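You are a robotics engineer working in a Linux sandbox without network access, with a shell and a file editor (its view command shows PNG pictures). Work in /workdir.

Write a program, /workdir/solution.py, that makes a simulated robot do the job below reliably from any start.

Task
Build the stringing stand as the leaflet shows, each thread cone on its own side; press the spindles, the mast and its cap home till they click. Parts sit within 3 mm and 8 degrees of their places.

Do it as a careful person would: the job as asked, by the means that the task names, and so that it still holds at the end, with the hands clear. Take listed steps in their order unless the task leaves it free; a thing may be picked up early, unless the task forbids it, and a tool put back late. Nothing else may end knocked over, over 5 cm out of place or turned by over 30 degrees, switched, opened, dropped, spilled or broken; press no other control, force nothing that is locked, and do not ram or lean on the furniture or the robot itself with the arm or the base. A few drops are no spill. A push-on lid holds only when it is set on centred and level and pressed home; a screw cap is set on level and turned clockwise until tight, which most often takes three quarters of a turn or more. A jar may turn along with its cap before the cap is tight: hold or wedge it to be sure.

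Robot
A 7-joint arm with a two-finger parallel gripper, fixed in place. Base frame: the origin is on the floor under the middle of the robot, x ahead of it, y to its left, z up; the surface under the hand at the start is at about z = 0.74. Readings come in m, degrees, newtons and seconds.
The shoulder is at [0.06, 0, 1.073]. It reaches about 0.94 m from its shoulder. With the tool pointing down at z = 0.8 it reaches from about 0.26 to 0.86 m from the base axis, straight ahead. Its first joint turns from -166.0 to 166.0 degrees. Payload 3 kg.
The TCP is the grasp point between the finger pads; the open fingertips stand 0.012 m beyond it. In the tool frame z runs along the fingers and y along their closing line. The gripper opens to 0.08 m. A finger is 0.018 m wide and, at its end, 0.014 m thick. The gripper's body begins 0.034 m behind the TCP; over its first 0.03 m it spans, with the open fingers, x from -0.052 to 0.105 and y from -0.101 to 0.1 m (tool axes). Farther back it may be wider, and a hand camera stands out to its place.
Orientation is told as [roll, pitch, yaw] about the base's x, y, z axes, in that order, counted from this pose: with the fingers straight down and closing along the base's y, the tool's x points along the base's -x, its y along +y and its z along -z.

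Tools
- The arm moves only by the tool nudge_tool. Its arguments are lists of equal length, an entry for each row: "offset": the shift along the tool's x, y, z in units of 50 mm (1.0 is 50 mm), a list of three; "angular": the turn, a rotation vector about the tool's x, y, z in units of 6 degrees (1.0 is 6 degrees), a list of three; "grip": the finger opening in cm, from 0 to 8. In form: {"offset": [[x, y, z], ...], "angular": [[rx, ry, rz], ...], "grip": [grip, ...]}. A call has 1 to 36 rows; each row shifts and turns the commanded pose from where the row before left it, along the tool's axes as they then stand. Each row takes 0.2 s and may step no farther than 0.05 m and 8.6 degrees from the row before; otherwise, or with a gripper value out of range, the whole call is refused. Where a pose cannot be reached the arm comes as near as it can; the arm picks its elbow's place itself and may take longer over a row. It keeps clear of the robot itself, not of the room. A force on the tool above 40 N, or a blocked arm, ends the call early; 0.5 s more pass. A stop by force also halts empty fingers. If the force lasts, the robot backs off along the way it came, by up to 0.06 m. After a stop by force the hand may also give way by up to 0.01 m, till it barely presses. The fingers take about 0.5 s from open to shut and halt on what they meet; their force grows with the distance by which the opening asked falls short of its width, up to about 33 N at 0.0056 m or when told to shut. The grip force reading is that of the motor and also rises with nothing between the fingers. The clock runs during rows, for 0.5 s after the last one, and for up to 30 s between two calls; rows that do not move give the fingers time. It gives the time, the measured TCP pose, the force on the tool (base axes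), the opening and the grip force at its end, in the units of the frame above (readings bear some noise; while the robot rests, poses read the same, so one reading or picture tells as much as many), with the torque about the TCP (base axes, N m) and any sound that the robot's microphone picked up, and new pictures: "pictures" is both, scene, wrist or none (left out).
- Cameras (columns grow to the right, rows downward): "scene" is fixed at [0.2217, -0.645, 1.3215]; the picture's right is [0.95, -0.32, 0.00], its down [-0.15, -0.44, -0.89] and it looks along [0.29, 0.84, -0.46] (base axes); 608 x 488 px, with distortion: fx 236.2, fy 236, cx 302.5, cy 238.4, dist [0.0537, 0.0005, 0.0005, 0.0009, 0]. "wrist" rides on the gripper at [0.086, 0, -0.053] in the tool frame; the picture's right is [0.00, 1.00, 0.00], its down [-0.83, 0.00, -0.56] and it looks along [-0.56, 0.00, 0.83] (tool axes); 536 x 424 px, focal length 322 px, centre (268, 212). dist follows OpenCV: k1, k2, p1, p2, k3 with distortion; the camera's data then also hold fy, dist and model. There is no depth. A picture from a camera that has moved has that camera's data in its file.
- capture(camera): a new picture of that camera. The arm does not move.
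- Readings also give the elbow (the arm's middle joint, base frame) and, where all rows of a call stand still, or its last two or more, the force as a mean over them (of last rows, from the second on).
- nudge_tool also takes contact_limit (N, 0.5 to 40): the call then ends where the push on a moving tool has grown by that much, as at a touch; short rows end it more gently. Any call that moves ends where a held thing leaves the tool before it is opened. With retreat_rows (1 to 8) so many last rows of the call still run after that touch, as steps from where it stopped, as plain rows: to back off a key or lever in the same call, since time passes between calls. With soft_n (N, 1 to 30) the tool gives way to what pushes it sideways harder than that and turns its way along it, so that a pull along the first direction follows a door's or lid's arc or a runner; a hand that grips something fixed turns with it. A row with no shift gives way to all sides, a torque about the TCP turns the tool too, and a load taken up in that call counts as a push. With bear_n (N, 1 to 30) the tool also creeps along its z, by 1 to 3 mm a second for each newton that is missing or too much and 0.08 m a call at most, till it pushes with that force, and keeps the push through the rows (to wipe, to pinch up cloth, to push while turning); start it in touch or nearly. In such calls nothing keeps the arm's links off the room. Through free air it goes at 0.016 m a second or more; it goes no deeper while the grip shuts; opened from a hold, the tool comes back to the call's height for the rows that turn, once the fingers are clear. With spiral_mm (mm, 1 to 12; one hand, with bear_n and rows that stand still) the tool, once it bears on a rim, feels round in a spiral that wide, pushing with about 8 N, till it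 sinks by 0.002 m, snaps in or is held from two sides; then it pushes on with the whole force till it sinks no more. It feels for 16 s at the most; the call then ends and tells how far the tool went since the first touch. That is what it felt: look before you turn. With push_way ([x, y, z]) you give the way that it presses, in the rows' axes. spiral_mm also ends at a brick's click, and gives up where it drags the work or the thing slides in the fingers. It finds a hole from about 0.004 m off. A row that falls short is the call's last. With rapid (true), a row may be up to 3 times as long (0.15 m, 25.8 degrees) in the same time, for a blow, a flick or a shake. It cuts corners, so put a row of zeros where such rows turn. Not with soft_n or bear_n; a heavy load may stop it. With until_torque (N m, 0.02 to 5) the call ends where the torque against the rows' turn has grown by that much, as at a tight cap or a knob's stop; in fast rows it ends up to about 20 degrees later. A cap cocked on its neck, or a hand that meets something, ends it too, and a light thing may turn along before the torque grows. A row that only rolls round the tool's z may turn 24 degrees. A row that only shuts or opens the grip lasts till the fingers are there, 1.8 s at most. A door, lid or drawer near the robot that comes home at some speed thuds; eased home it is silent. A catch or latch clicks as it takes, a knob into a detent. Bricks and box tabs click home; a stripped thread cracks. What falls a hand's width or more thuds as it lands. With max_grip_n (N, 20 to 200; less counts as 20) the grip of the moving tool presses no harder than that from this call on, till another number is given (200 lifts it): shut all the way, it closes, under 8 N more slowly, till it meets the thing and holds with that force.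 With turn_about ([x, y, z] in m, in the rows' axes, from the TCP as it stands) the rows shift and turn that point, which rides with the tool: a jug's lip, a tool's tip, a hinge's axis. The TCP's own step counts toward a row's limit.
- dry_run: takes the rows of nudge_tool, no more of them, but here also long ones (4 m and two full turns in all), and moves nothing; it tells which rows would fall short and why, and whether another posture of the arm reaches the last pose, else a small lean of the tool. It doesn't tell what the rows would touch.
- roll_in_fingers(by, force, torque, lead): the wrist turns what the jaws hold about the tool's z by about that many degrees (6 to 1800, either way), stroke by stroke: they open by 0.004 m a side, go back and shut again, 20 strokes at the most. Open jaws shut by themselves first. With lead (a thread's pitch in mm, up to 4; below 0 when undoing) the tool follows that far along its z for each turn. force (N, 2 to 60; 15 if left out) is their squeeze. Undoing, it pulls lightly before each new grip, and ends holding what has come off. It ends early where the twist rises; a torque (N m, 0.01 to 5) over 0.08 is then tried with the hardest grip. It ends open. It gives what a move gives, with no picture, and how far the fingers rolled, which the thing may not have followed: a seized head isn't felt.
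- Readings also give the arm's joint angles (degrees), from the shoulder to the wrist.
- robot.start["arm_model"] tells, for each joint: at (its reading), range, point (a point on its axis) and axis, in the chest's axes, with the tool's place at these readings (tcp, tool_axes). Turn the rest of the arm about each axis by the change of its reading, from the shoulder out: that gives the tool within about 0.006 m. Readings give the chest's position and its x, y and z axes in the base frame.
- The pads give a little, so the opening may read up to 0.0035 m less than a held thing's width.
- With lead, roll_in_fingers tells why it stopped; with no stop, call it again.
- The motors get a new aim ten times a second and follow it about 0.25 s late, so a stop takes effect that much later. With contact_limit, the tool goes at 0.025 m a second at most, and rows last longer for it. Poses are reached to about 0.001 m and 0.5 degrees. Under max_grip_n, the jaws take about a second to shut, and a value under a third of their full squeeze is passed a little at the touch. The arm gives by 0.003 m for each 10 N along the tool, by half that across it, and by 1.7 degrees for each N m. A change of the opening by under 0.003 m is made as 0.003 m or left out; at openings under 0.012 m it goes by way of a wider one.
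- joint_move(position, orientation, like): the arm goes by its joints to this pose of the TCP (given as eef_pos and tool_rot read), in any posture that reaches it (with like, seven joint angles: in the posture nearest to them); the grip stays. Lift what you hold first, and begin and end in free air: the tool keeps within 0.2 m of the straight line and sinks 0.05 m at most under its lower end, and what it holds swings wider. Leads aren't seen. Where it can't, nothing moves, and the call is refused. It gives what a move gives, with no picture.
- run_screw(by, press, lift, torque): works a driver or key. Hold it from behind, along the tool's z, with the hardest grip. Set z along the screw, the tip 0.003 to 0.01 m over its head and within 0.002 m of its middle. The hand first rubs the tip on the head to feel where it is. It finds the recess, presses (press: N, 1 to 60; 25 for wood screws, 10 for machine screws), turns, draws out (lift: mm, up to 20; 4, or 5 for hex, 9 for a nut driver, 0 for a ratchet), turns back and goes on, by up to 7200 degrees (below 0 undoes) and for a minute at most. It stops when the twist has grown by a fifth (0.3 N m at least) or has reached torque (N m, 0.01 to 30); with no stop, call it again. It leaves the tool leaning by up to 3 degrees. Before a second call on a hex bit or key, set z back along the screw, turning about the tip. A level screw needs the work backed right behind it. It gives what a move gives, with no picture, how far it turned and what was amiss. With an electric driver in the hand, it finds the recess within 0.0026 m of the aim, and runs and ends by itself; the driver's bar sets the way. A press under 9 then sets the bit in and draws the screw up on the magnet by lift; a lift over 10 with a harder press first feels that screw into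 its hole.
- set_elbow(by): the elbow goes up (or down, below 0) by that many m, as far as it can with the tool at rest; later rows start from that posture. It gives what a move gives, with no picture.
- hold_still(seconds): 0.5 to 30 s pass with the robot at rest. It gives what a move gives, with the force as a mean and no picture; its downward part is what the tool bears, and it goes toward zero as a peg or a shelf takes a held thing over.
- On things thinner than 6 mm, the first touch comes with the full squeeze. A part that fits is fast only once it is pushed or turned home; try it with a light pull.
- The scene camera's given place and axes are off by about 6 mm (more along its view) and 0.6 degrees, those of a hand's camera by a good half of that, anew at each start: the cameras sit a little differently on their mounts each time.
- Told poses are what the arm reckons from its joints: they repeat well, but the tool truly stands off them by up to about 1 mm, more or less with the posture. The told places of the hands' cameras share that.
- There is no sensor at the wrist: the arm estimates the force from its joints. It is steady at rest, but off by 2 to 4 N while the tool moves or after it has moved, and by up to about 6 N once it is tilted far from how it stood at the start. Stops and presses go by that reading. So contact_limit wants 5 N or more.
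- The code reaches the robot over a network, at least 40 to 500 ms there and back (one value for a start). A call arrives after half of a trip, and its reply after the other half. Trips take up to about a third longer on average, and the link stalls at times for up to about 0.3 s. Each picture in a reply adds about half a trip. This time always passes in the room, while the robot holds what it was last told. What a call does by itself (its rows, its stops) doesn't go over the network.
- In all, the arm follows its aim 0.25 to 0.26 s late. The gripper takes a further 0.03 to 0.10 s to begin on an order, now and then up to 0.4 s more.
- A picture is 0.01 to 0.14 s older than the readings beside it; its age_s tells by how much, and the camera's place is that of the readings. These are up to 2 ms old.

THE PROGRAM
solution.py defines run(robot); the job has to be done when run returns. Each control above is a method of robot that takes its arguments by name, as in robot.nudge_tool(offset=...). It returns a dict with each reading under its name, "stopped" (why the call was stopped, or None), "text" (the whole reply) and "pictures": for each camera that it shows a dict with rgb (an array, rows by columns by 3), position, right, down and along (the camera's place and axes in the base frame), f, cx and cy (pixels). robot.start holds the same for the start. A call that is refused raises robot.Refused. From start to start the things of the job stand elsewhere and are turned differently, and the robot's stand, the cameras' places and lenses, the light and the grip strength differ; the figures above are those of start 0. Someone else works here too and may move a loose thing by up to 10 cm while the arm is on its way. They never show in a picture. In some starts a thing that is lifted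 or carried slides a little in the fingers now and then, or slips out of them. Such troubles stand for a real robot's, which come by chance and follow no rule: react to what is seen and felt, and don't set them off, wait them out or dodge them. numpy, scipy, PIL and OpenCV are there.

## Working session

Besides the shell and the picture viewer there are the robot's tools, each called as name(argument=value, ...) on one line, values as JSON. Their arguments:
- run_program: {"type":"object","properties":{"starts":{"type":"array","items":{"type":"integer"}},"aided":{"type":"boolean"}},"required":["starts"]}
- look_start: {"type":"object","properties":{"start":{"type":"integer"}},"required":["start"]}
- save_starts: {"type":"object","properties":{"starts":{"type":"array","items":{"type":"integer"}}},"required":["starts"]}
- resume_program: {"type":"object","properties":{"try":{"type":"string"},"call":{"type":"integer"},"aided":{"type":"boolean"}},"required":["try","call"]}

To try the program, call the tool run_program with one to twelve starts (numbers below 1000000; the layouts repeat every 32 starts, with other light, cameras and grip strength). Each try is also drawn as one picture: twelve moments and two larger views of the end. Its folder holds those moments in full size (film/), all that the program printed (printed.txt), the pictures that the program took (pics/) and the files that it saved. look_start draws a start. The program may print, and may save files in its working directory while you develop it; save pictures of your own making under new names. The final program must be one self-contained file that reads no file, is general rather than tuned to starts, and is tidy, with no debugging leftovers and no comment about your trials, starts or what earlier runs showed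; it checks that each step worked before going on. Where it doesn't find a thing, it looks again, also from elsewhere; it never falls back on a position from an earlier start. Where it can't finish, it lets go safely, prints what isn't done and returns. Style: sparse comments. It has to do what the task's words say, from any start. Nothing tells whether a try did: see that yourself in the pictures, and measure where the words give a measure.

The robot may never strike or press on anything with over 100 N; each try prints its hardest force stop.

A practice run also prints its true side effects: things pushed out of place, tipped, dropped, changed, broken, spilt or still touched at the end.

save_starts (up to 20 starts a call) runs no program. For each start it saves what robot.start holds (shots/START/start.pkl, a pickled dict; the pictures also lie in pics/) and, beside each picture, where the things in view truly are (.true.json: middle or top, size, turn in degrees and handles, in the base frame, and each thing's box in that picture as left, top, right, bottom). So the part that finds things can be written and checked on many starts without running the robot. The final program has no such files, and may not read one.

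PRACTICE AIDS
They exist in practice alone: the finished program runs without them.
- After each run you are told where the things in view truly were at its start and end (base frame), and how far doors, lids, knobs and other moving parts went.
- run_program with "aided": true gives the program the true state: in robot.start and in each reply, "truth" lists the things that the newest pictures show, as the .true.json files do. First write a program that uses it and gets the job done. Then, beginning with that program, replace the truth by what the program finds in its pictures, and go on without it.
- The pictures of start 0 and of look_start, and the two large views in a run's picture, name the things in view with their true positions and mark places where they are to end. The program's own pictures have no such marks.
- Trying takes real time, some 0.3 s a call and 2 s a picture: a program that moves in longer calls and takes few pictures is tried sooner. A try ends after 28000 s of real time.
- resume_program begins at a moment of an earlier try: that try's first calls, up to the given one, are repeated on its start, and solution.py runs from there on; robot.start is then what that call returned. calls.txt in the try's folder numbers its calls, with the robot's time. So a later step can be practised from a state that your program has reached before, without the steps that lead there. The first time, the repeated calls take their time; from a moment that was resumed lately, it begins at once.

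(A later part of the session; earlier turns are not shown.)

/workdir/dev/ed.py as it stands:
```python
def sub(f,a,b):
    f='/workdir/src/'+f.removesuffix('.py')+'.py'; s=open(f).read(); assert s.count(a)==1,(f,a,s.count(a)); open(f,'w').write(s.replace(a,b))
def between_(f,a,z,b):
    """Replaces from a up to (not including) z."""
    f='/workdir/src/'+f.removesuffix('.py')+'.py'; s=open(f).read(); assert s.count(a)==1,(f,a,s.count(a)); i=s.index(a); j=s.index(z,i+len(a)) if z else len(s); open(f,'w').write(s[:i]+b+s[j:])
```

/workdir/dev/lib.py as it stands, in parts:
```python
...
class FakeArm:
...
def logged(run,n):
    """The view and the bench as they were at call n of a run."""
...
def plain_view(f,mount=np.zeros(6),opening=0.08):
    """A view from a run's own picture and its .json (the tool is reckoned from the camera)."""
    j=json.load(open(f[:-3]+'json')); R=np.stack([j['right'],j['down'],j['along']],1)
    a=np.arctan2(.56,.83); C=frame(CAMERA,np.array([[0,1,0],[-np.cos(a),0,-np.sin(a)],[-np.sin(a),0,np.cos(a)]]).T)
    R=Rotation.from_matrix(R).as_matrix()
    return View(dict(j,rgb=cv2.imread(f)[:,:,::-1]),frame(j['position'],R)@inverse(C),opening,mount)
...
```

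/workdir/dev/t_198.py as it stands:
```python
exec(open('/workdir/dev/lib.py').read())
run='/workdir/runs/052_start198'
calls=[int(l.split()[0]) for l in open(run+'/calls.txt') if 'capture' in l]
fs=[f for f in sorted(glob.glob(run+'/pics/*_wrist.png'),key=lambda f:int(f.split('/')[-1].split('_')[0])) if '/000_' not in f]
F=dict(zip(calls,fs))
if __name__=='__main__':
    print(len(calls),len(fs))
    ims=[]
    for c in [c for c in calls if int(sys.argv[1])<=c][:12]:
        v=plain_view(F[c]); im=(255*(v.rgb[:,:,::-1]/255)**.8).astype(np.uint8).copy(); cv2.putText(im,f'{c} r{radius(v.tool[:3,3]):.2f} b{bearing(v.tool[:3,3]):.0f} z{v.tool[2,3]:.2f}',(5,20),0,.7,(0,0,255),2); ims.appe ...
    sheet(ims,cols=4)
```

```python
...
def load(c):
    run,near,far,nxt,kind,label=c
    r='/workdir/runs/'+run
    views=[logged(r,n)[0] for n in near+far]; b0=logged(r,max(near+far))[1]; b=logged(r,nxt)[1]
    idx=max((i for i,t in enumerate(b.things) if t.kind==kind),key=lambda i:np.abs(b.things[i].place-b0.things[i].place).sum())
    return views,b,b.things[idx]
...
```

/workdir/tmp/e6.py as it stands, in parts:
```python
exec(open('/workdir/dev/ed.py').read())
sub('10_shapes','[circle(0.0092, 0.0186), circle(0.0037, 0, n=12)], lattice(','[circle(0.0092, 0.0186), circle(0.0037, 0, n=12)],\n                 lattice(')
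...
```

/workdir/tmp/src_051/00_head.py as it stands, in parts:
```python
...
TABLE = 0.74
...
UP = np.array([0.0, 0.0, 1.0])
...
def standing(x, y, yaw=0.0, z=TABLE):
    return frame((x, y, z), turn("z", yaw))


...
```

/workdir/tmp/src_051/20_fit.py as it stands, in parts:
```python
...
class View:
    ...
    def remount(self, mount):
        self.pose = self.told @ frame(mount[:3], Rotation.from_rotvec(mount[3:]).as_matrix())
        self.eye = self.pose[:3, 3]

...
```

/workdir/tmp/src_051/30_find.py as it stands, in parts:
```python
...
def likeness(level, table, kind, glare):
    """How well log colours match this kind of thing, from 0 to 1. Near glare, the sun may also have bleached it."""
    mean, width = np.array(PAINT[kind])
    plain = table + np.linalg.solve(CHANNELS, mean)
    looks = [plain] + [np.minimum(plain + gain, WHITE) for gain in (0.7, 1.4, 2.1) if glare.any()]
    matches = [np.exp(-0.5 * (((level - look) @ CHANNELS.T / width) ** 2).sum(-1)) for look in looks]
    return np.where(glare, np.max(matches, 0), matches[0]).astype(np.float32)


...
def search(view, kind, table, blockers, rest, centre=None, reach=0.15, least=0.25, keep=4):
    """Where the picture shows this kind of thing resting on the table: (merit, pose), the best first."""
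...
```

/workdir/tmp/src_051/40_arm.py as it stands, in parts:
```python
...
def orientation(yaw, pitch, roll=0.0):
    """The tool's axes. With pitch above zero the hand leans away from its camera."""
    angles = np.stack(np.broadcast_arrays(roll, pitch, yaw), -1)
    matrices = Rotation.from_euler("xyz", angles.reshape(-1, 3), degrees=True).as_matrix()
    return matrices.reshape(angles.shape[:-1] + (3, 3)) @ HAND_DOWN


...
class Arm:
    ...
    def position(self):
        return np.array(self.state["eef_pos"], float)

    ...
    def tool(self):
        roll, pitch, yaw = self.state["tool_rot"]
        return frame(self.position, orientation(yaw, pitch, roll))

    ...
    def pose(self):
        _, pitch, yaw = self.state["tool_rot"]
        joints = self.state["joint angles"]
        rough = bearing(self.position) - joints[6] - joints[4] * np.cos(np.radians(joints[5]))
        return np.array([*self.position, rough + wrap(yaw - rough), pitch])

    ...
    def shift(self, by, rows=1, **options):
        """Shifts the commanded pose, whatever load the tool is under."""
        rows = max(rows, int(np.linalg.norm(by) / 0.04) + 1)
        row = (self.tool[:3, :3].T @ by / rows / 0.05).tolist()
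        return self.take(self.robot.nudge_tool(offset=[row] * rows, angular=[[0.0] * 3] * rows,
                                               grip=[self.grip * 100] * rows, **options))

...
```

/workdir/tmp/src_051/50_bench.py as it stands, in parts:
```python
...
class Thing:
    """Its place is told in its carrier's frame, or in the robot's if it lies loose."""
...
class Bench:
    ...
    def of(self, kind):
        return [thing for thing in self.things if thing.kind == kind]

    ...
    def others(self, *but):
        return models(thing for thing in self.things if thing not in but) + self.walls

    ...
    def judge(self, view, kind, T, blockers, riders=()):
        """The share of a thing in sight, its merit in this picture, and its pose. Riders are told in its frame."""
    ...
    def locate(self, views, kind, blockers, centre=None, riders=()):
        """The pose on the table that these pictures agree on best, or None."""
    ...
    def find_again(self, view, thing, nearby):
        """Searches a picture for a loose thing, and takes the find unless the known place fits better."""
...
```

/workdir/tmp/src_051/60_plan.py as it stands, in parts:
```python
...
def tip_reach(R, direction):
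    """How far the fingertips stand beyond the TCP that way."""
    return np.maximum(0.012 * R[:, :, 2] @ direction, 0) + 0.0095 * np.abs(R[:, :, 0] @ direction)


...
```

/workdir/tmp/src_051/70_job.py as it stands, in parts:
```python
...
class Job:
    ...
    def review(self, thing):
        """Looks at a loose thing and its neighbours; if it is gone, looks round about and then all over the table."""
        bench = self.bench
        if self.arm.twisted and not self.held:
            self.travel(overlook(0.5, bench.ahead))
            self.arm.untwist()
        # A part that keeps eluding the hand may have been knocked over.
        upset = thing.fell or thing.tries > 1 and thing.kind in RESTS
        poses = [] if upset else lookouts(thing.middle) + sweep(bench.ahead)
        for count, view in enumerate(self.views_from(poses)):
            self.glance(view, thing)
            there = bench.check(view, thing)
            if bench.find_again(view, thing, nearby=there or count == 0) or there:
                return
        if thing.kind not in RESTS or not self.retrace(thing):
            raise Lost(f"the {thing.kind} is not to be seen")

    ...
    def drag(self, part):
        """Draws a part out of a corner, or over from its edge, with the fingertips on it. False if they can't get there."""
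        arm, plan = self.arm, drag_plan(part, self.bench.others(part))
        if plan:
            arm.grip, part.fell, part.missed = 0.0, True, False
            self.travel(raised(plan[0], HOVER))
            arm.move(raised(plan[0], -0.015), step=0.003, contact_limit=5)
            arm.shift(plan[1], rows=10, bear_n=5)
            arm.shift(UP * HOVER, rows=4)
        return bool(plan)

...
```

View /workdir/tmp/a.png

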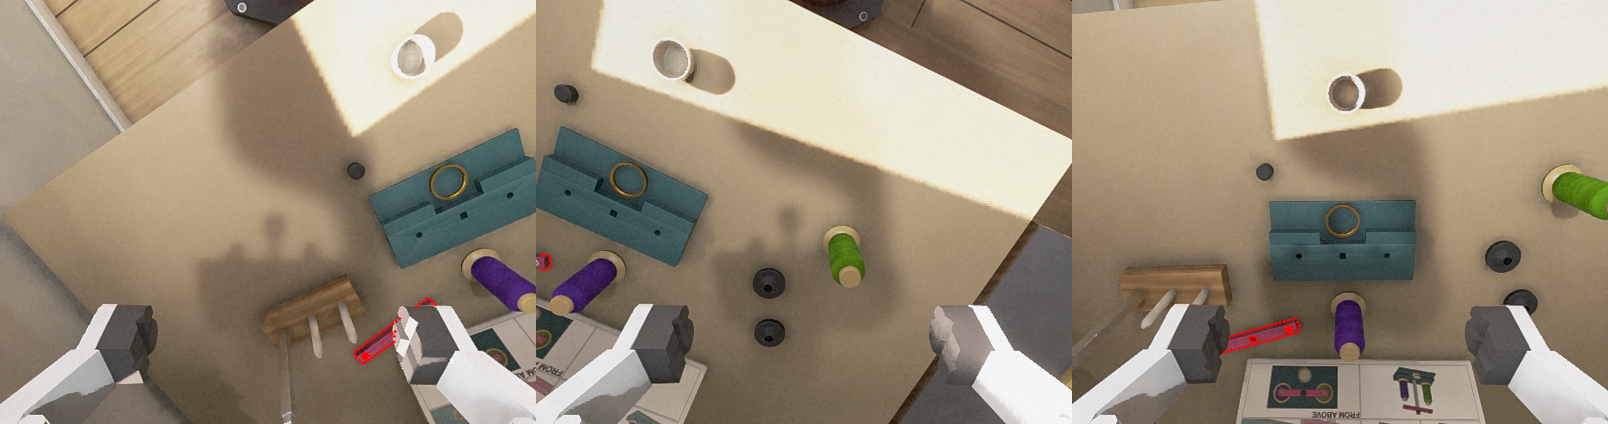

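```bash
cd /workdir && grep -h -B6 -A1 "force" runs/048_start76/log.txt | cut -c1-220 | sed 's/  */ /g' | head -20; echo; for f in runs/0[34]*/log.txt; do awk -v f=$f '/> drag/{d=7} d>0&&/#/{d--; if ($0~/[Ff]orce/ && $0!~/contact/) {print f, $0}}' $f; done | sed 's/  */ /g' | cut -c1-230 | head; grep -c "> drag" runs/0[34]*/log.txt | awk -F: '{s+=$2} END{print s, "drags"}'
cat > dev/t_198c.py <<'E'
__name__='x'; exec(open('/workdir/dev/t_198.py').read())
d=pickle.load(open(run+'/v0.pkl','rb')); rng=np.random.default_rng(0)
for k in range(6):
    b=Bench(FakeArm()); b.table=d['table']; b.things=[Thing(k,T) for k,T,c in d['things'][:4]]
    V=[plain_view(f,d['mount']+rng.normal(0,.0003,6)) for f in fs[1:4]]
    T=b.locate(V,'arm',b.others()); print(None if T is None else T[:2,3].round(3),end=' ')
    b.things.append(Thing('block',standing(.787,.41,-31)))
    T=b.locate(V,'arm',b.others()); print('hidden:',None if T is None else T[:2,3].round(3))
E
OMP_NUM_THREADS=1 python3 dev/t_198c.py
```

```text
 fit_held view126 lime[0.5189 0.2679 0.8570 y-22.7 t0.1] -> 0.7172 s0.17
 fit_base view126 -> [0.4517 0.2383 0.7395 y-140.0 t0.0] s0.61
 < [0.5182 0.2680 0.7770 y-140.0 t0.0]
 #127 t282.2 x1 [0.5171, 0.2669, 0.9481] [-0.1, 15.1, 48.4] F[-0.1, 0.3, -1.3] w0.0448 j3=1.5 j5=-5.3 
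 #128 t283.0 x1 [0.5179, 0.2683, 0.9462] [-0.1, 15.2, 48.4] F[-0.3, -0.1, -0.8] w0.0448 j3=1.6 j5=-5.3 
 #129 t284.8 x6 [0.5184, 0.2677, 0.9374] [-0.1, 15.2, 48.4] F[-0.2, 0.4, -0.5] w0.0448 j3=1.6 j5=-5.4 
 #130 t290.3 x23 [0.519, 0.268, 0.8685] [-0.1, 15.1, 48.4] F[-0.3, 1.3, -0.5] w0.0448 j3=-1.2 j5=-5.0 stopped in row 23: the force on the tool changed by as much as was asked; the commanded po
 > release lime[0.5191 0.2680 0.7769 y-22.7 t0.3] [-0.0700 0.0200 0.0370 y0.0 t0.0] base[0.4517 0.2383 0.7400 y-140.0 t0.0]
--
 > insert arm[0.4639 0.2238 0.9532 y-139.8 t0.3] guide arm
 > sight arm[0.4639 0.2238 0.9532 y-139.8 t0.3] guide arm
 fit_held view196 arm[0.4639 0.2238 0.9532 y-139.8 t0.3] -> 0.6477 s0.12
 fit_base view196 -> [0.4502 0.2421 0.7355 y-139.7 t0.0] s0.50
 < [0.4631 0.2269 0.9270 y-139.7 t0.0]
 #197 t410.7 x1 [0.4633, 0.2271, 0.9684] [-0.2, 10.3, 40.1] F[0.2, 0.9, 0.5] w0.0218 j3=26.7 j5=-1.7 
 #198 t412.4 x7 [0.4633, 0.227, 0.9641] [-0.2, 10.2, 40.1] F[0.1, 1.3, 1.4] w0.0218 j3=26.7 j5=-2.0 stopped in row 6: the force on the tool changed by as much as was asked; the commanded pos
 #199 t413.7 x3 [0.4634, 0.2271, 0.9699] [-0.2, 10.2, 40.1] F[-0.4, 1.0, -0.7] w0.0218 j3=26.7 j5=-1.6 
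--
 > put_down cap[0.3339 0.4010 0.7698 y-0.1 t0.3] [0.3296 0.4077 0.7513 y-123.5 t70.0]
 fit_held view216 cap[0.3339 0.4010 0.7698 y-0.1 t0.3] -> 0.7485 s0.17

runs/030_start141/log.txt #186 t488.7 x17 [0.4359, 0.2598, 0.8026] [-0.2, -0.2, -40.2] F[-0.7, 0.9, 0.3] w0.0 j3=0.2 j5=-1.0 stopped in row 17: the force on the tool changed by as much as was asked; the commanded po
runs/044_start164/log.txt #18 t570.6 x17 [0.4795, -0.0113, 0.7768] [0.1, 19.8, 21.3] F[-0.3, 1.5, 1.4] w0.0 j3=-32.3 j5=13.1 stopped in row 13: the force on the tool changed by as much as was asked; the commanded po
runs/045_start164/log.txt #18 t571.8 x17 [0.4792, -0.0117, 0.7768] [0.4, 19.9, 21.3] F[0.1, -0.5, -0.9] w0.0 j3=-32.1 j5=13.2 stopped in row 13: the force on the tool changed by as much as was asked; the commanded po
runs/046_start151/log.txt #271 t703.8 x17 [0.7724, -0.0555, 0.7693] [0.2, 15.0, 160.7] F[-1.9, 0.7, -0.8] w0.0 j3=17.2 j5=-38.8 stopped in row 14: the force on the tool changed by as much as was asked; the commanded po
runs/046_start151/log.txt #291 t796.6 x17 [0.7628, -0.0803, 0.7694] [0.0, 15.0, -6.6] F[-3.9, 1.1, 0.3] w0.0 j3=1.5 j5=-1.4 stopped in row 13: the force on the tool changed by as much as was asked; the commanded po
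runs/046_start9/log.txt #287 t806.3 x17 [0.5998, 0.3172, 0.7643] [0.0, -0.1, -29.3] F[-1.2, 1.0, 0.4] w0.0 j3=2.5 j5=-3.4 stopped in row 13: the force on the tool changed by as much as was asked; the commanded po
runs/047_start155/log.txt #445 t1218.1 x17 [0.6762, -0.5375, 0.7721] [-0.4, 14.7, 138.9] F[-0.2, -0.6, 1.9] w0.0 j3=-9.8 j5=13.8 stopped in row 14: the force on the tool changed by as much as was asked; the commanded po
runs/047_start155/log.txt #465 t1296.8 x17 [0.705, -0.5377, 0.772] [-0.1, 15.0, 140.3] F[-0.3, -0.2, 2.4] w0.0 j3=-9.1 j5=11.4 stopped in row 14: the force on the tool changed by as much as was asked; the commanded po
runs/047_start155/log.txt #485 t1381.1 x16 [0.6929, -0.5343, 0.772] [-0.1, 14.9, 139.7] F[-0.8, -0.4, 2.1] w0.0 j3=-11.0 j5=14.5 stopped in row 13: the force on the tool changed by as much as was asked; the commanded po
runs/047_start155/log.txt #505 t1468.4 x17 [0.7153, -0.5192, 0.7727] [0.0, 28.1, 141.6] F[0.4, -0.5, 2.1] w0.0 j3=-9.3 j5=18.0 stopped in row 14: the force on the tool changed by as much as was asked; the commanded po
71 drags
[0.787 0.407] hidden: [0.399 0.275]
[0.786 0.407] hidden: [0.399 0.275]
[0.786 0.408] hidden: [0.399 0.275]
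[0.786 0.408] hidden: [0.399 0.275]
[0.786 0.407] hidden: [0.4   0.275]
[0.786 0.407] hidden: [0.399 0.274]
```

```bash
cd /workdir && for f in runs/0[34]*/log.txt; do grep -H -B4 "stopped in row" $f | grep -B4 "stopped in row" | grep -v "changed by as much" | grep -B4 "stopped in row"; done | sed 's/  */ /g' | cut -c1-250 | tail -42
```

```text
runs/048_start155/log.txt- > line_up seat[0.6848 -0.0097 0.7693 y0.0 t0.0] seat for the violet cone
runs/048_start155/log.txt- > travel (0.5899 -0.1687 0.8988 y-11.7 p20.2)
runs/048_start155/log.txt: #99 t249.0 x10 [0.6713, -0.0422, 0.9014] [0.2, 20.2, -17.8] F[-0.7, -0.5, 0.6] w0.0 j3=-17.5 j5=14.4 stopped in row 6: the held thing left the tool; the commanded pose is now the measured one
--
runs/048_start155/log.txt- #142 t357.7 x4 [0.3653, 0.2123, 0.861] [0.2, 15.1, 52.9] F[-0.3, -1.5, -0.3] w0.0463 j3=1.4 j5=-6.3 
runs/048_start155/log.txt- < lime[0.3651 0.2126 0.7702 y-0.1 t0.2]
runs/048_start155/log.txt- > line_up lime[0.3651 0.2126 0.7702 y-0.1 t0.2] lime cone
runs/048_start155/log.txt- > travel (0.5900 -0.0293 0.9728 y14.8 p15.1)
runs/048_start155/log.txt: #143 t360.1 x20 [0.4514, 0.2719, 0.9719] [-0.2, 15.2, 52.8] F[-0.9, -1.6, 0.4] w0.0 j3=2.5 j5=-5.2 stopped in row 8: the held thing left the tool; the commanded pose is now the measured one heard: thud
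--
runs/048_start155/log.txt- fit_near view288 cap[0.4495 0.1241 0.7510 y107.1 t90.0] -> (0.4864 [0.4495 0.1244 0.7510 y107.1 t90.0]) s0.49
runs/048_start155/log.txt- #289 t703.0 x9 [0.4416, 0.1223, 0.7635] [0.0, 54.9, 17.3] F[-1.5, -0.7, 2.5] w0.0458 j3=-1.6 j5=1.1 
runs/048_start155/log.txt- #290 t703.9 x1 [0.4402, 0.1211, 0.7607] [0.0, 54.9, 17.3] F[-1.1, -0.2, 1.9] w0.0458 j3=-1.6 j5=1.1 
runs/048_start155/log.txt- #291 t705.2 x2 [0.4402, 0.1212, 0.7608] [0.0, 54.9, 17.3] F[-1.2, -0.2, 1.8] w0.0231 j3=-1.6 j5=1.1 
runs/048_start155/log.txt: #292 t706.8 x4 [0.4399, 0.1212, 0.7906] [0.0, 54.9, 17.3] F[-1.2, -0.7, 0.1] w0.0 j3=-1.6 j5=0.9 stopped in row 4: the held thing left the tool; the commanded pose is now the measured one
runs/048_start16/log.txt- fit_near view70 seat[0.4911 0.3145 0.7400 y0.0 t0.0] -> (0.5667 [0.4912 0.3140 0.7400 y0.0 t0.0]) s0.57
runs/048_start16/log.txt- #71 t186.1 x9 [0.4907, 0.3141, 0.7593] [0.1, 19.7, 54.4] F[0.8, -1.1, 1.3] w0.0778 j3=14.0 j5=-19.0 
runs/048_start16/log.txt- #72 t186.9 x1 [0.4908, 0.3143, 0.7567] [0.1, 19.7, 54.4] F[0.7, -1.7, 2.9] w0.0778 j3=13.9 j5=-19.1 
runs/048_start16/log.txt- #73 t188.7 x2 [0.4909, 0.3143, 0.7559] [0.1, 19.7, 54.5] F[0.8, -1.8, 2.6] w0.054 j3=13.9 j5=-19.1 
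runs/048_start16/log.txt: #74 t190.2 x4 [0.4921, 0.3141, 0.7863] [0.1, 20.0, 54.5] F[0.8, -1.4, 0.1] w0.0051 j3=14.8 j5=-17.9 stopped in row 4: the held thing left the tool; the commanded pose is now the measured one
--
runs/048_start16/log.txt- #466 t1218.2 x4 [0.6643, 0.1564, 0.7869] [0.2, 44.8, 68.5] F[0.7, 0.2, 1.5] w0.0232 j3=25.9 j5=-49.3 
runs/048_start16/log.txt- > put_down cap[0.6645 0.1568 0.7897 y179.8 t179.9] [0.6491 0.1532 0.7566 y14.6 t110.0]
runs/048_start16/log.txt- fit_held view467 cap[0.6645 0.1568 0.7897 y179.8 t179.9] -> 0.467 s0.14
runs/048_start16/log.txt- > travel (0.6467 0.1525 0.7856 y194.6 p-24.0)
runs/048_start16/log.txt: #468 t1223.6 x33 [0.6553, 0.154, 0.8958] [-0.3, 8.3, 135.3] F[1.8, -0.4, 0.6] w0.0 j3=48.8 j5=-45.3 stopped in row 18: the held thing left the tool; the commanded pose is now the measured on heard: thud
--
runs/048_start16/log.txt- fit_near view613 cup[0.6370 0.2190 0.7679 y-177.1 t180.0] -> (0.7579 [0.6373 0.2192 0.7679 y-177.1 t180.0]) s0.76
runs/048_start16/log.txt- #614 t1625.9 x9 [0.6374, 0.2194, 0.7605] [-0.1, 50.1, 74.5] F[0.2, 0.2, 3.3] w0.0729 j3=34.1 j5=-59.3 
runs/048_start16/log.txt- #615 t1626.8 x1 [0.6377, 0.2195, 0.7582] [-0.1, 50.1, 74.5] F[0.3, 0.0, 3.6] w0.0729 j3=34.0 j5=-59.4 
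runs/048_start16/log.txt- #616 t1628.5 x2 [0.6376, 0.2195, 0.758] [-0.1, 50.1, 74.5] F[0.3, -0.1, 3.4] w0.0486 j3=34.0 j5=-59.4 
runs/048_start16/log.txt: #617 t1629.9 x4 [0.6375, 0.2196, 0.7885] [-0.2, 50.0, 74.5] F[-0.6, 0.4, 2.2] w0.0 j3=34.6 j5=-58.2 stopped in row 4: the held thing left the tool; the commanded pose is now the measured one
runs/048_start76/log.txt- #298 t681.9 x12 [0.3259, 0.3974, 0.8049] [-0.2, -35.2, 114.5] F[-1.1, 0.8, 1.5] w0.0499 j3=55.8 j5=-12.9 
runs/048_start76/log.txt- fit_near view299 cap[0.3213 0.4164 0.7525 y12.5 t90.0] -> (0.4423 [0.3216 0.4147 0.7525 y12.6 t90.0]) s0.42
runs/048_start76/log.txt- #300 t684.8 x9 [0.3247, 0.3971, 0.7691] [0.3, -34.9, 114.2] F[-0.6, 0.6, 2.4] w0.0499 j3=49.2 j5=-13.9 
runs/048_start76/log.txt- #301 t685.5 x1 [0.3252, 0.3966, 0.7672] [0.3, -34.9, 114.2] F[-0.4, 0.6, 2.0] w0.0499 j3=48.9 j5=-14.0 
runs/048_start76/log.txt: #302 t686.6 x2 [0.3267, 0.3963, 0.7684] [0.2, -34.9, 114.2] F[0.2, -0.3, 0.9] w0.015 j3=49.1 j5=-14.0 stopped in row 1: the force on the tool passed its limit at 40 N (the readings are from af
runs/049_start148/log.txt- #97 t243.6 x4 [0.389, 0.8109, 0.7876] [0.0, 40.1, -141.9] F[-2.1, 0.4, -2.8] w0.0542 j3=-4.4 j5=-37.6 
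runs/049_start148/log.txt- < seat[0.3885 0.8105 0.7702 y-0.0 t0.1]
runs/049_start148/log.txt- > line_up seat[0.3885 0.8105 0.7702 y-0.0 t0.1] seat for the violet cone
runs/049_start148/log.txt- > travel (0.4640 0.3055 0.8994 y43.1 p40.2)
runs/049_start148/log.txt: #98 t247.3 x32 [0.4757, 0.6419, 0.9002] [-0.2, 39.8, 156.7] F[-1.4, -1.4, -0.1] w0.0 j3=-18.2 j5=-29.4 stopped in row 14: the held thing left the tool; the commanded pose is now the measured on heard: thud
```

```bash
cd /workdir && python3 - <<'E'
exec(open('dev/ed.py').read())
sub('30_find','''    return np.where(glare, np.max(matches, 0), matches[0]).astype(np.float32)
''','''    # Even bleached, the guide arm has a pink tinge, which the straight border of a sunlit patch lacks.
    tinge = np.where(level @ [0.5, -1, 0.5] > 0.06, 1, 0.4) if kind == "arm" else 1
    return np.where(glare, tinge * np.max(matches, 0), matches[0]).astype(np.float32)
''')
sub('70_job','''            if bench.find_again(view, thing, nearby=there or count == 0) or there:
''','''            if bench.find_again(view, thing, nearby=there or count < (3 if there is None else 1)) or there:
''')
sub('70_job','''            arm.shift(plan[1], rows=10, bear_n=5)
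''','''            # On the bare table the fingertips would only jam.
            if arm.position[2] - tip_reach(arm.tool[None, :3, :3], -UP)[0] > TABLE + 0.003:
                arm.shift(plan[1], rows=10, bear_n=5)
''')
E
OMP_NUM_THREADS=1 python3 dev/t_198c.py
cat > dev/t_tip.py <<'E'
exec(open('/workdir/dev/lib.py').read())
import re
hs=[]
for f in sorted(glob.glob('/workdir/runs/0[3-5]*/log.txt')):
    L=open(f).read().splitlines()
    for i,l in enumerate(L):
        if '> drag' in l:
            for j,k in enumerate(L[i+1:i+8]):
                m=re.search(r'x1[5-9] \[(\S+), (\S+), (\S+)\] \[(\S+), (\S+), (\S+)\] F.*changed by',k)
                if m:
                    R=orientation(np.array([float(m.group(6))]),float(m.group(5))); hs.append((l.split()[2][:4],round(1000*(float(m.group(3))-tip_reach(R,-UP)[0]-TABLE)))); break
print(sorted(set((a,int(b)) for a,b in hs)))
v,b=logged('046_start3',6); b2=logged('046_start3',30)[1]; v.remount(b2.mount); arm=b2.of('arm')[0]; print(b2.judge(v,'arm',arm.pose,b2.others(arm))[:2], b2.locate([v],'arm',b2.others(arm))[:2,3],arm.pose[:2,3])
E
OMP_NUM_THREADS=1 python3 dev/t_tip.py
```

```text
[0.787 0.407] hidden: None
[0.786 0.407] hidden: None
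[0.786 0.408] hidden: None
[0.786 0.408] hidden: None
[0.786 0.407] hidden: None
[0.786 0.407] hidden: None
[('arm[', 12), ('arm[', 22), ('cap[', 18), ('cap[', 19), ('cap[', 23), ('cap[', 24), ('cap[', 25), ('cup[', 27), ('lime', 51), ('mast', 15), ('seat', 12), ('seat', 23)]
(np.float64(1.0), np.float32(0.023213727)) [0.49017252 0.19188118] [0.53760554 0.31863055]
```

```bash
cd /workdir && diff -r src tmp/src_051; cat dev/t_tip.py; cat dev/t_sun.py
```

```text
diff -r src/30_find.py tmp/src_051/30_find.py
17,19c17
<     # Even bleached, the guide arm has a pink tinge, which the straight border of a sunlit patch lacks.
<     tinge = np.where(level @ [0.5, -1, 0.5] > 0.06, 1, 0.4) if kind == "arm" else 1
<     return np.where(glare, tinge * np.max(matches, 0), matches[0]).astype(np.float32)
---
>     return np.where(glare, np.max(matches, 0), matches[0]).astype(np.float32)
diff -r src/70_job.py tmp/src_051/70_job.py
134c134
<             if bench.find_again(view, thing, nearby=there or count < (3 if there is None else 1)) or there:
---
>             if bench.find_again(view, thing, nearby=there or count == 0) or there:
232,234c232
<             # On the bare table the fingertips would only jam.
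<             if arm.position[2] - tip_reach(arm.tool[None, :3, :3], -UP)[0] > TABLE + 0.003:
<                 arm.shift(plan[1], rows=10, bear_n=5)
---
>             arm.shift(plan[1], rows=10, bear_n=5)
exec(open('/workdir/dev/lib.py').read())
import re
hs=[]
for f in sorted(glob.glob('/workdir/runs/0[3-5]*/log.txt')):
    L=open(f).read().splitlines()
    for i,l in enumerate(L):
        if '> drag' in l:
            for j,k in enumerate(L[i+1:i+8]):
                m=re.search(r'x1[5-9] \[(\S+), (\S+), (\S+)\] \[(\S+), (\S+), (\S+)\] F.*changed by',k)
                if m:
                    R=orientation(np.array([float(m.group(6))]),float(m.group(5))); hs.append((l.split()[2][:4],round(1000*(float(m.group(3))-tip_reach(R,-UP)[0]-TABLE)))); break
print(sorted(set((a,int(b)) for a,b in hs)))
v,b=logged('046_start3',6); b2=logged('046_start3',30)[1]; v.remount(b2.mount); arm=b2.of('arm')[0]; print(b2.judge(v,'arm',arm.pose,b2.others(arm))[:2], b2.locate([v],'arm',b2.others(arm))[:2,3],arm.pose[:2,3])
exec(open('/workdir/dev/lib.py').read())
# real things in glare: which gain explains them
import re
out=[]
for run in sorted(glob.glob('/workdir/runs/0[2-4]*_start*')):
    vs=sorted(int(f.split('/v')[-1][:-4]) for f in glob.glob(run+'/v*.pkl'))
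    if len(vs)<20: continue
    try: b=logged(run,vs[12])[1]
    except Exception as e: continue
    if b.table is None or b.missing(): continue
    for n in vs[1:4]:
        v=logged(run,n)[0]; v.remount(b.mount)
        burnt=cv2.erode(((v.rgb[...,1]>170+.3*np.exp(b.table[1]))&v.free).astype(np.uint8),np.ones((13,13),np.uint8))
        if not burnt.any(): continue
        g=v.glare(b.table); sun=np.median(v.rgb[burnt>0],0)
        for t in b.on(None):
            if t.kind in('leaflet',): continue
            pts=apply(t.pose,t.shape.core); seen=v.sees(pts,b.others(t))
            if seen.mean()<.6: continue
            px=v.project(pts[seen])
            if sample(g,px).mean()<.5: continue
            lev=sample(v.level,px); mean,width=np.array(PAINT[t.kind]); plain=b.table+np.linalg.solve(CHANNELS,mean)
            ms=[np.exp(-.5*(((lev-np.minimum(plain+k,WHITE))@CHANNELS.T/width)**2).sum(-1)).mean() for k in (0,.7,1.4,2.1)]
            if np.argmax(ms)>0: print(run[14:],n,t.kind,(np.exp(np.median(lev,0))-8).round(),'table',(np.exp(b.table)-8).round(),'sun',sun,np.round(ms,2),flush=True)
```

```bash
cd /workdir && cat src/30_find*; cat dev/lib.py; ls
```

```text
# ---------------------------------------------------------------- finding things

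def table_colour(views):
    pixels = lattice(np.arange(10, 530, 8), np.arange(10, 310, 8), 0)[:, :2]
    levels = [sample(view.level, pixels)[np.abs(radius(view.on_plane(pixels, TABLE)) - 0.55) < 0.2] for view in views]
    return np.median(np.vstack(levels), 0)


def likeness(level, table, kind, glare):
    """How well log colours match this kind of thing, from 0 to 1. Near glare, the sun may also have bleached it."""
    mean, width = np.array(PAINT[kind])
    plain = table + np.linalg.solve(CHANNELS, mean)
    looks = [plain] + [np.minimum(plain + gain, WHITE) for gain in (0.7, 1.4, 2.1) if glare.any()]
    matches = [np.exp(-0.5 * (((level - look) @ CHANNELS.T / width) ** 2).sum(-1)) for look in looks]
    # Even bleached, the guide arm has a pink tinge, which the straight border of a sunlit patch lacks.
    tinge = np.where(level @ [0.5, -1, 0.5] > 0.06, 1, 0.4) if kind == "arm" else 1
    return np.where(glare, tinge * np.max(matches, 0), matches[0]).astype(np.float32)


def surround(view, shape, T):
    """Points on the table that show just outside a thing's silhouette."""
    pixels = np.clip(view.project(apply(T, shape.points)), -600, 1100)
    grown = (pixels[:, None] + circle(7, 0, n=8)[:, :2]).reshape(-1, 2)
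    hull = cv2.convexHull(grown.astype(np.float32))[:, 0]
    return view.on_plane(spaced(hull, hull, 10)[0], TABLE)


def look_up(view, images, points, shifts, layer=0):
    """The images' mean over the points that are in sight, for each shift of them, and their share."""
    pixels = view.project(points + shifts[:, None]).round().astype(int)
    columns, rows = np.clip(pixels[..., 0], 0, view.width - 1), np.clip(pixels[..., 1], 0, view.height - 1)
    seen = view.free[rows, columns]
    return (images[layer, rows, columns] * seen).sum(1) / np.maximum(seen.sum(1), 1), seen.mean(1)


def edge_match(view, shape, T, shifts, step, blockers=()):
    """How well a thing's outline meets the edges in the picture, for each shift, and the share in sight."""
    points, normals = outline(view, shape, T, blockers, step)
    if len(points) < 10:
        return np.zeros(len(shifts)), 0
    layers = np.round(np.arctan2(normals[:, 1], normals[:, 0]) * 8 / np.pi).astype(int) % 8
    return look_up(view, view.edges, apply(T, points), shifts, layers)


def best_shift(view, shape, T, blockers):
    """The shift of up to a centimetre at which a thing's outline meets the edges best."""
    ticks = np.linspace(-0.01, 0.01, 21)
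    shifts = lattice(ticks, ticks, 0)
    return shifts[edge_match(view, shape, T, shifts, 4, blockers)[0].argmax()]


def colour_match(view, paint, shape, T, shifts):
    inner, share = look_up(view, paint[None], apply(T, shape.core), shifts)
    match = inner * (share > 0.45)
    likely = match > 0.35
    if likely.any():
        match[likely] *= 1 - 0.7 * look_up(view, paint[None], surround(view, shape, T), shifts[likely])[0]
    return match * likely


def refine(view, kind, T, blockers, riders=(), slack=0.004):
    """Shifts and turns a thing on the table till it meets the edges. Gives the support and the pose."""
    shape = SHAPES[kind]
    middle = apply(T, shape.middle)
    members = [(shape, T), *riders]

    def change(v):
        return frame(middle) @ standing(*v, 0) @ frame(-middle)

    def scene(v):
        moved = [(s, change(v) @ U) for s, U in members]
        return [(view, s, U, [*blockers, *moved]) for s, U in moved]

    width = np.clip(slack * view.f / np.linalg.norm(middle - view.eye), 3, 10)
    turning = 4 if kind in PERIOD or abs(T[2, 2]) < 0.95 else 0.01
    v, support = fit_edges(scene, [1.5 * slack, 1.5 * slack, turning], np.geomspace(width, 1.5, 4))
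    return support, change(v) @ T


def search(view, kind, table, blockers, rest, centre=None, reach=0.15, least=0.25, keep=4):
    """Where the picture shows this kind of thing resting on the table: (merit, pose), the best first."""
    shape, paint = SHAPES[kind], likeness(view.level, table, kind, view.glare(table))
    pixel = (view.eye[2] - TABLE) / view.f
    step = (5 if shape.size > 0.1 else 3.5) * pixel
    centre, reach = (view.on_plane(view.centre, TABLE), 0.5) if centre is None else (centre, reach)
    ticks = np.arange(-reach, reach, step)
    spots = lattice(centre[0] + ticks, centre[1] + ticks, 0)
    core = apply(rest, shape.core)
    height = TABLE + core[:, 2].mean()
    blur = max(np.ptp(core[:, :2], axis=0).min() / 2, 0.004) / pixel
    near = cv2.GaussianBlur(cv2.dilate(paint, np.ones((5, 5), np.uint8)), (0, 0), 0.7 * blur)
    spots = spots[(np.abs(radius(spots) - 0.6) < 0.38) & (look_up(view, near[None], UP[None] * height, spots)[0] > 0.3)]
    spots = spots[view.sees(spots + UP * height, blockers)]
    period = 360 if abs(rest[2, 2]) < 0.95 else PERIOD.get(kind, 1)
    yaws = np.arange(0, period, min(np.degrees(1.3 * step / shape.size), 20))
    cells = np.floor(spots[:, :2] / (0.2 if shape.size > 0.08 else 0.1)) @ [1, 100]
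    found = []
    for cell in np.unique(cells):
        here = spots[cells == cell]
        middle = here.mean(0)
        for yaw in yaws:
            if kind == "leaflet" and abs(wrap(yaw + 90 - bearing(middle))) > 45:
                continue
            T = standing(*middle[:2], yaw) @ rest
            colour = colour_match(view, paint, shape, T, here - middle)
            shifts, colour = (here - middle)[colour > least], colour[colour > least]
            if len(shifts) == 0:
                continue
            edges, share = edge_match(view, shape, T, shifts, max(3, 0.15 * shape.size / step))
            merit = edges ** 2 * colour * share
            found += [(merit[i], frame(shifts[i]) @ T) for i in np.argsort(-merit)[:6]]
    found.sort(key=lambda f: -f[0])
    tried, results = [], []
    for _, T in found:
        if len(tried) == keep:
            break
        if all(apart(T[:3, 3], U[:3, 3]) > 3 * step or np.abs(T[:3, :3] - U[:3, :3]).max() > 0.3 for U in tried):
            tried.append(T)
            support, T = refine(view, kind, T, blockers, slack=step)
            results.append((support * colour_match(view, paint, shape, T, np.zeros((1, 3)))[0], T))
    return sorted(results, key=lambda f: -f[0])


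def raise_along_sight(view, views, shape, T):
    """Of the poses that look like T in one picture, but lie higher or lean, the one that the others bear out."""
    middle, length = apply(T, shape.middle), T[:3, np.argmax(shape.high - shape.low)]
    ray = unit(view.eye - middle)
    found = []
    for lean in (0, -7, 7, -14, 14, -22, 22) if shape.size > 0.045 and abs(length[2]) < 0.5 else (0,):
        U = about(middle, lean * unit(np.cross(ray, length))) @ T
        rises = TABLE + np.arange(0, 0.033, 0.002) - apply(U, shape.points)[:, 2].min()
        shifts = rises[:, None] * ray / ray[2]
        match = sum(np.multiply(*edge_match(other, shape, U, shifts, 4)) for other in views)
        found.append((match.max(), frame(shifts[match.argmax()]) @ U))
    return max(found, key=lambda f: f[0])


def fit_freely(views, shape, T, blockers):
    """Shifts and turns a thing in all ways till it meets the edges in these pictures."""
    middle = apply(T, shape.middle)

    def changed(v):
        return frame(v[:3]) @ about(middle, v[3:]) @ T

    v, _ = fit_edges(lambda v: [(view, shape, changed(v), blockers) for view in views],
                     [0.005] * 3 + [8] * 3, (5, 4, 3, 2, 1.5))
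    return changed(v)


def fit_in_hand(view, shape, place, slack):
    """Fits a part between the pads, starting from this place in the tool's frame."""
    def changed(v):
        return frame(v[:3], Rotation.from_rotvec(v[3:], degrees=True).as_matrix()) @ place

    v, support = fit_edges(lambda v: [(view, shape, view.tool @ changed(v), [])],
                           [0.0008 * slack, 0.0004, 0.0005 * slack, 0.8, 1.5 * slack, 0.8], (5, 3, 2, 1.5, 1.5))
    return support, changed(v)


def slid_places(view, shape, place, keep=4):
    """The likeliest places to which a part may have swung between the pads, and those to which it may have sunk."""
    offsets = lattice(np.arange(-0.012, 0.0121, 0.0012), 0, np.arange(-0.004, 0.0041, 0.001))
    found = []
    for swing, slide in product(np.arange(-24, 25, 3), (0, 0.009, 0.018, 0.027)):
        moved = frame((0, 0, slide), turn("y", swing)) @ place
        match = edge_match(view, shape, view.tool @ moved, offsets @ view.tool[:3, :3].T, 4)[0]
        found.append((match.max(), frame(offsets[match.argmax()]) @ moved))
    sunk = [frame(-by * view.tool[2, :3] * [1, 0, 1]) @ place for by in np.arange(0.004, 0.033, 0.002)]
    return [moved for _, moved in sorted(found, key=lambda f: -f[0])[:keep]] + sunk
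import pickle,sys,glob,time
for f in sorted(glob.glob('/workdir/src/*.py')): exec(compile(open(f).read(),f,'exec'))
def survey(s):
    d=pickle.load(open(sorted(glob.glob(f'/workdir/runs/*_start{s}/survey.pkl'))[-1],'rb'))
    return [View(x['pic'],x['tool'],x['opening'],np.zeros(6)) for x in d['shots']],d['truth']
NAMES={'stringing stand base':'base','cone seat':'seat','lime thread cone':'lime','violet thread cone':'violet','thread guide arm':'arm','small bead cup':'cup','cone spindle':'spindle','square mast':'mast','mast cap':'cap','spindle block':'block','stringing stand leaflet':'leaflet'}
def true_things(truth):
    return [(NAMES[t['name']],standing(*t['centre'][:2],t['yaw'],t['foot_top_z'][0])@frame((0,-.0965*('leaflet' in t['name']),0))) for t in truth if t['name'] in NAMES]
def draw(items,size=490):
    ims=[]
    for view,shape,T,bl in items:
        P,n=outline(view,shape,T,bl); u=view.project(apply(T,P))
        if len(u)==0: u=view.project(apply(T,shape.points))
        lo,hi=u.min(0),u.max(0); c=(lo+hi)/2; k=min(8,size/((hi-lo).max()+16))
        Mx=np.array([[k,0,size/2-k*c[0]],[0,k,size/2-k*c[1]]]); im=cv2.warpAffine((255*(view.rgb[:,:,::-1]/255)**.7).astype(np.uint8),Mx,(size,size),flags=cv2.INTER_CUBIC)
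        for q in u@Mx[:,:2].T+Mx[:,2]: cv2.circle(im,(int(q[0]*16),int(q[1]*16)),14,(0,0,255),-1,cv2.LINE_AA,4)
        ims.append(im[::-1,::-1])
    return ims
def sheet(ims,out='/workdir/tmp/a.png',cols=4):
    ims=list(ims); cols=min(cols,len(ims))
    while len(ims)%cols: ims.append(ims[0]*0)
    cv2.imwrite(out,np.vstack([np.hstack(ims[i:i+cols]) for i in range(0,len(ims),cols)]))
class FakeArm:
    pass
def logged(run,n):
    """The view and the bench as they were at call n of a run."""
    d=pickle.load(open(glob.glob(f'/workdir/runs/{run}*/v{n}.pkl')[0] if '/' not in run else f'{run}/v{n}.pkl','rb'))
    R=d['told'][:3,:3]
    v=View(dict(rgb=d['rgb'],right=R[:,0],down=R[:,1],along=R[:,2],position=d['told'][:3,3],f=d['f'],cx=d['centre'][0]+.5,cy=d['centre'][1]+.5),d['tool'],d['opening'],d['mount'])
    a=FakeArm(); a.frame=a.tool=d['tool']; a.opening=d['opening']
    b=Bench(a); b.mount=d['mount']; b.table=d['table']
    b.things=[Thing(k,T) for k,T,c in d['things']]
    for t,(k,T,c) in zip(b.things,d['things']): t.carrier=None if c==-1 else a if c==-2 else b.things[c]
    if not b.missing(): b.fence()
    return v,b
def overlay(v,items,k=2,flip=True):
    im=cv2.resize((255*(v.rgb[:,:,::-1]/255)**.7).astype(np.uint8),None,fx=k,fy=k,interpolation=cv2.INTER_CUBIC)
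    for shape,T in items:
        if shape is WALL: continue
        P,n=outline(v,shape,T,items,step=4)
        for q in (v.project(apply(T,P))+.5)*k-.5: cv2.circle(im,(int(q[0]*16),int(q[1]*16)),14,(0,0,255),-1,cv2.LINE_AA,4)
    return np.ascontiguousarray(im[::-1,::-1]) if flip else im
import json
def plain_view(f,mount=np.zeros(6),opening=0.08):
    """A view from a run's own picture and its .json (the tool is reckoned from the camera)."""
    j=json.load(open(f[:-3]+'json')); R=np.stack([j['right'],j['down'],j['along']],1)
    a=np.arctan2(.56,.83); C=frame(CAMERA,np.array([[0,1,0],[-np.cos(a),0,-np.sin(a)],[-np.sin(a),0,np.cos(a)]]).T)
    R=Rotation.from_matrix(R).as_matrix()
    return View(dict(j,rgb=cv2.imread(f)[:,:,::-1]),frame(j['position'],R)@inverse(C),opening,mount)
def start_truth(s):
    out={}
    for n in ('scene','wrist'):
        for t in json.load(open(f'/workdir/shots/{s}/pics/000_{n}.true.json'))['things']: out[(t['name'],tuple(t['centre']))]=t
    return true_things(list(out.values()))
dev
mk.sh
pics
runs
shots
solution.py
src
start0
tmp
```

```bash
cd /workdir && cat > dev/t_tip2.py <<'EOF'
exec(open('/workdir/dev/lib.py').read())
run=glob.glob('/workdir/runs/046_start3')[0]
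vs=sorted(int(f.split('/v')[-1][:-4]) for f in glob.glob(run+'/v*.pkl'))
print(vs[:20])
b=logged(run,vs[12])[1]
arm=b.of('arm')[0]
print('arm at',arm.pose[:3,3])
for n in vs[1:5]:
    v=logged(run,n)[0]; v.remount(b.mount)
    print(n,b.judge(v,'arm',arm.pose,b.others(arm))[:2])
    T=b.locate([v],'arm',b.others(arm))
    print('   locate',None if T is None else T[:3,3])
EOF
OMP_NUM_THREADS=1 python3 dev/t_tip2.py
```

```text
[2, 4, 6, 8, 10, 12, 14, 16, 19, 26, 29, 42, 44, 47, 54, 57, 71, 73, 76, 83]
arm at [0.49002121 0.18194985 0.74      ]
4 (np.float64(1.0), np.float32(0.54602253))
   locate [0.49114174 0.18109742 0.74      ]
6 (np.float64(0.8333333333333334), np.float32(0.5300761))
   locate [0.48905745 0.18103846 0.74      ]
8 (np.float64(1.0), np.float32(0.24807727))
   locate [0.49139636 0.18087375 0.74      ]
10 (np.float64(0.6666666666666666), np.float32(0.33505452))
   locate [0.49053076 0.18118993 0.74      ]
```

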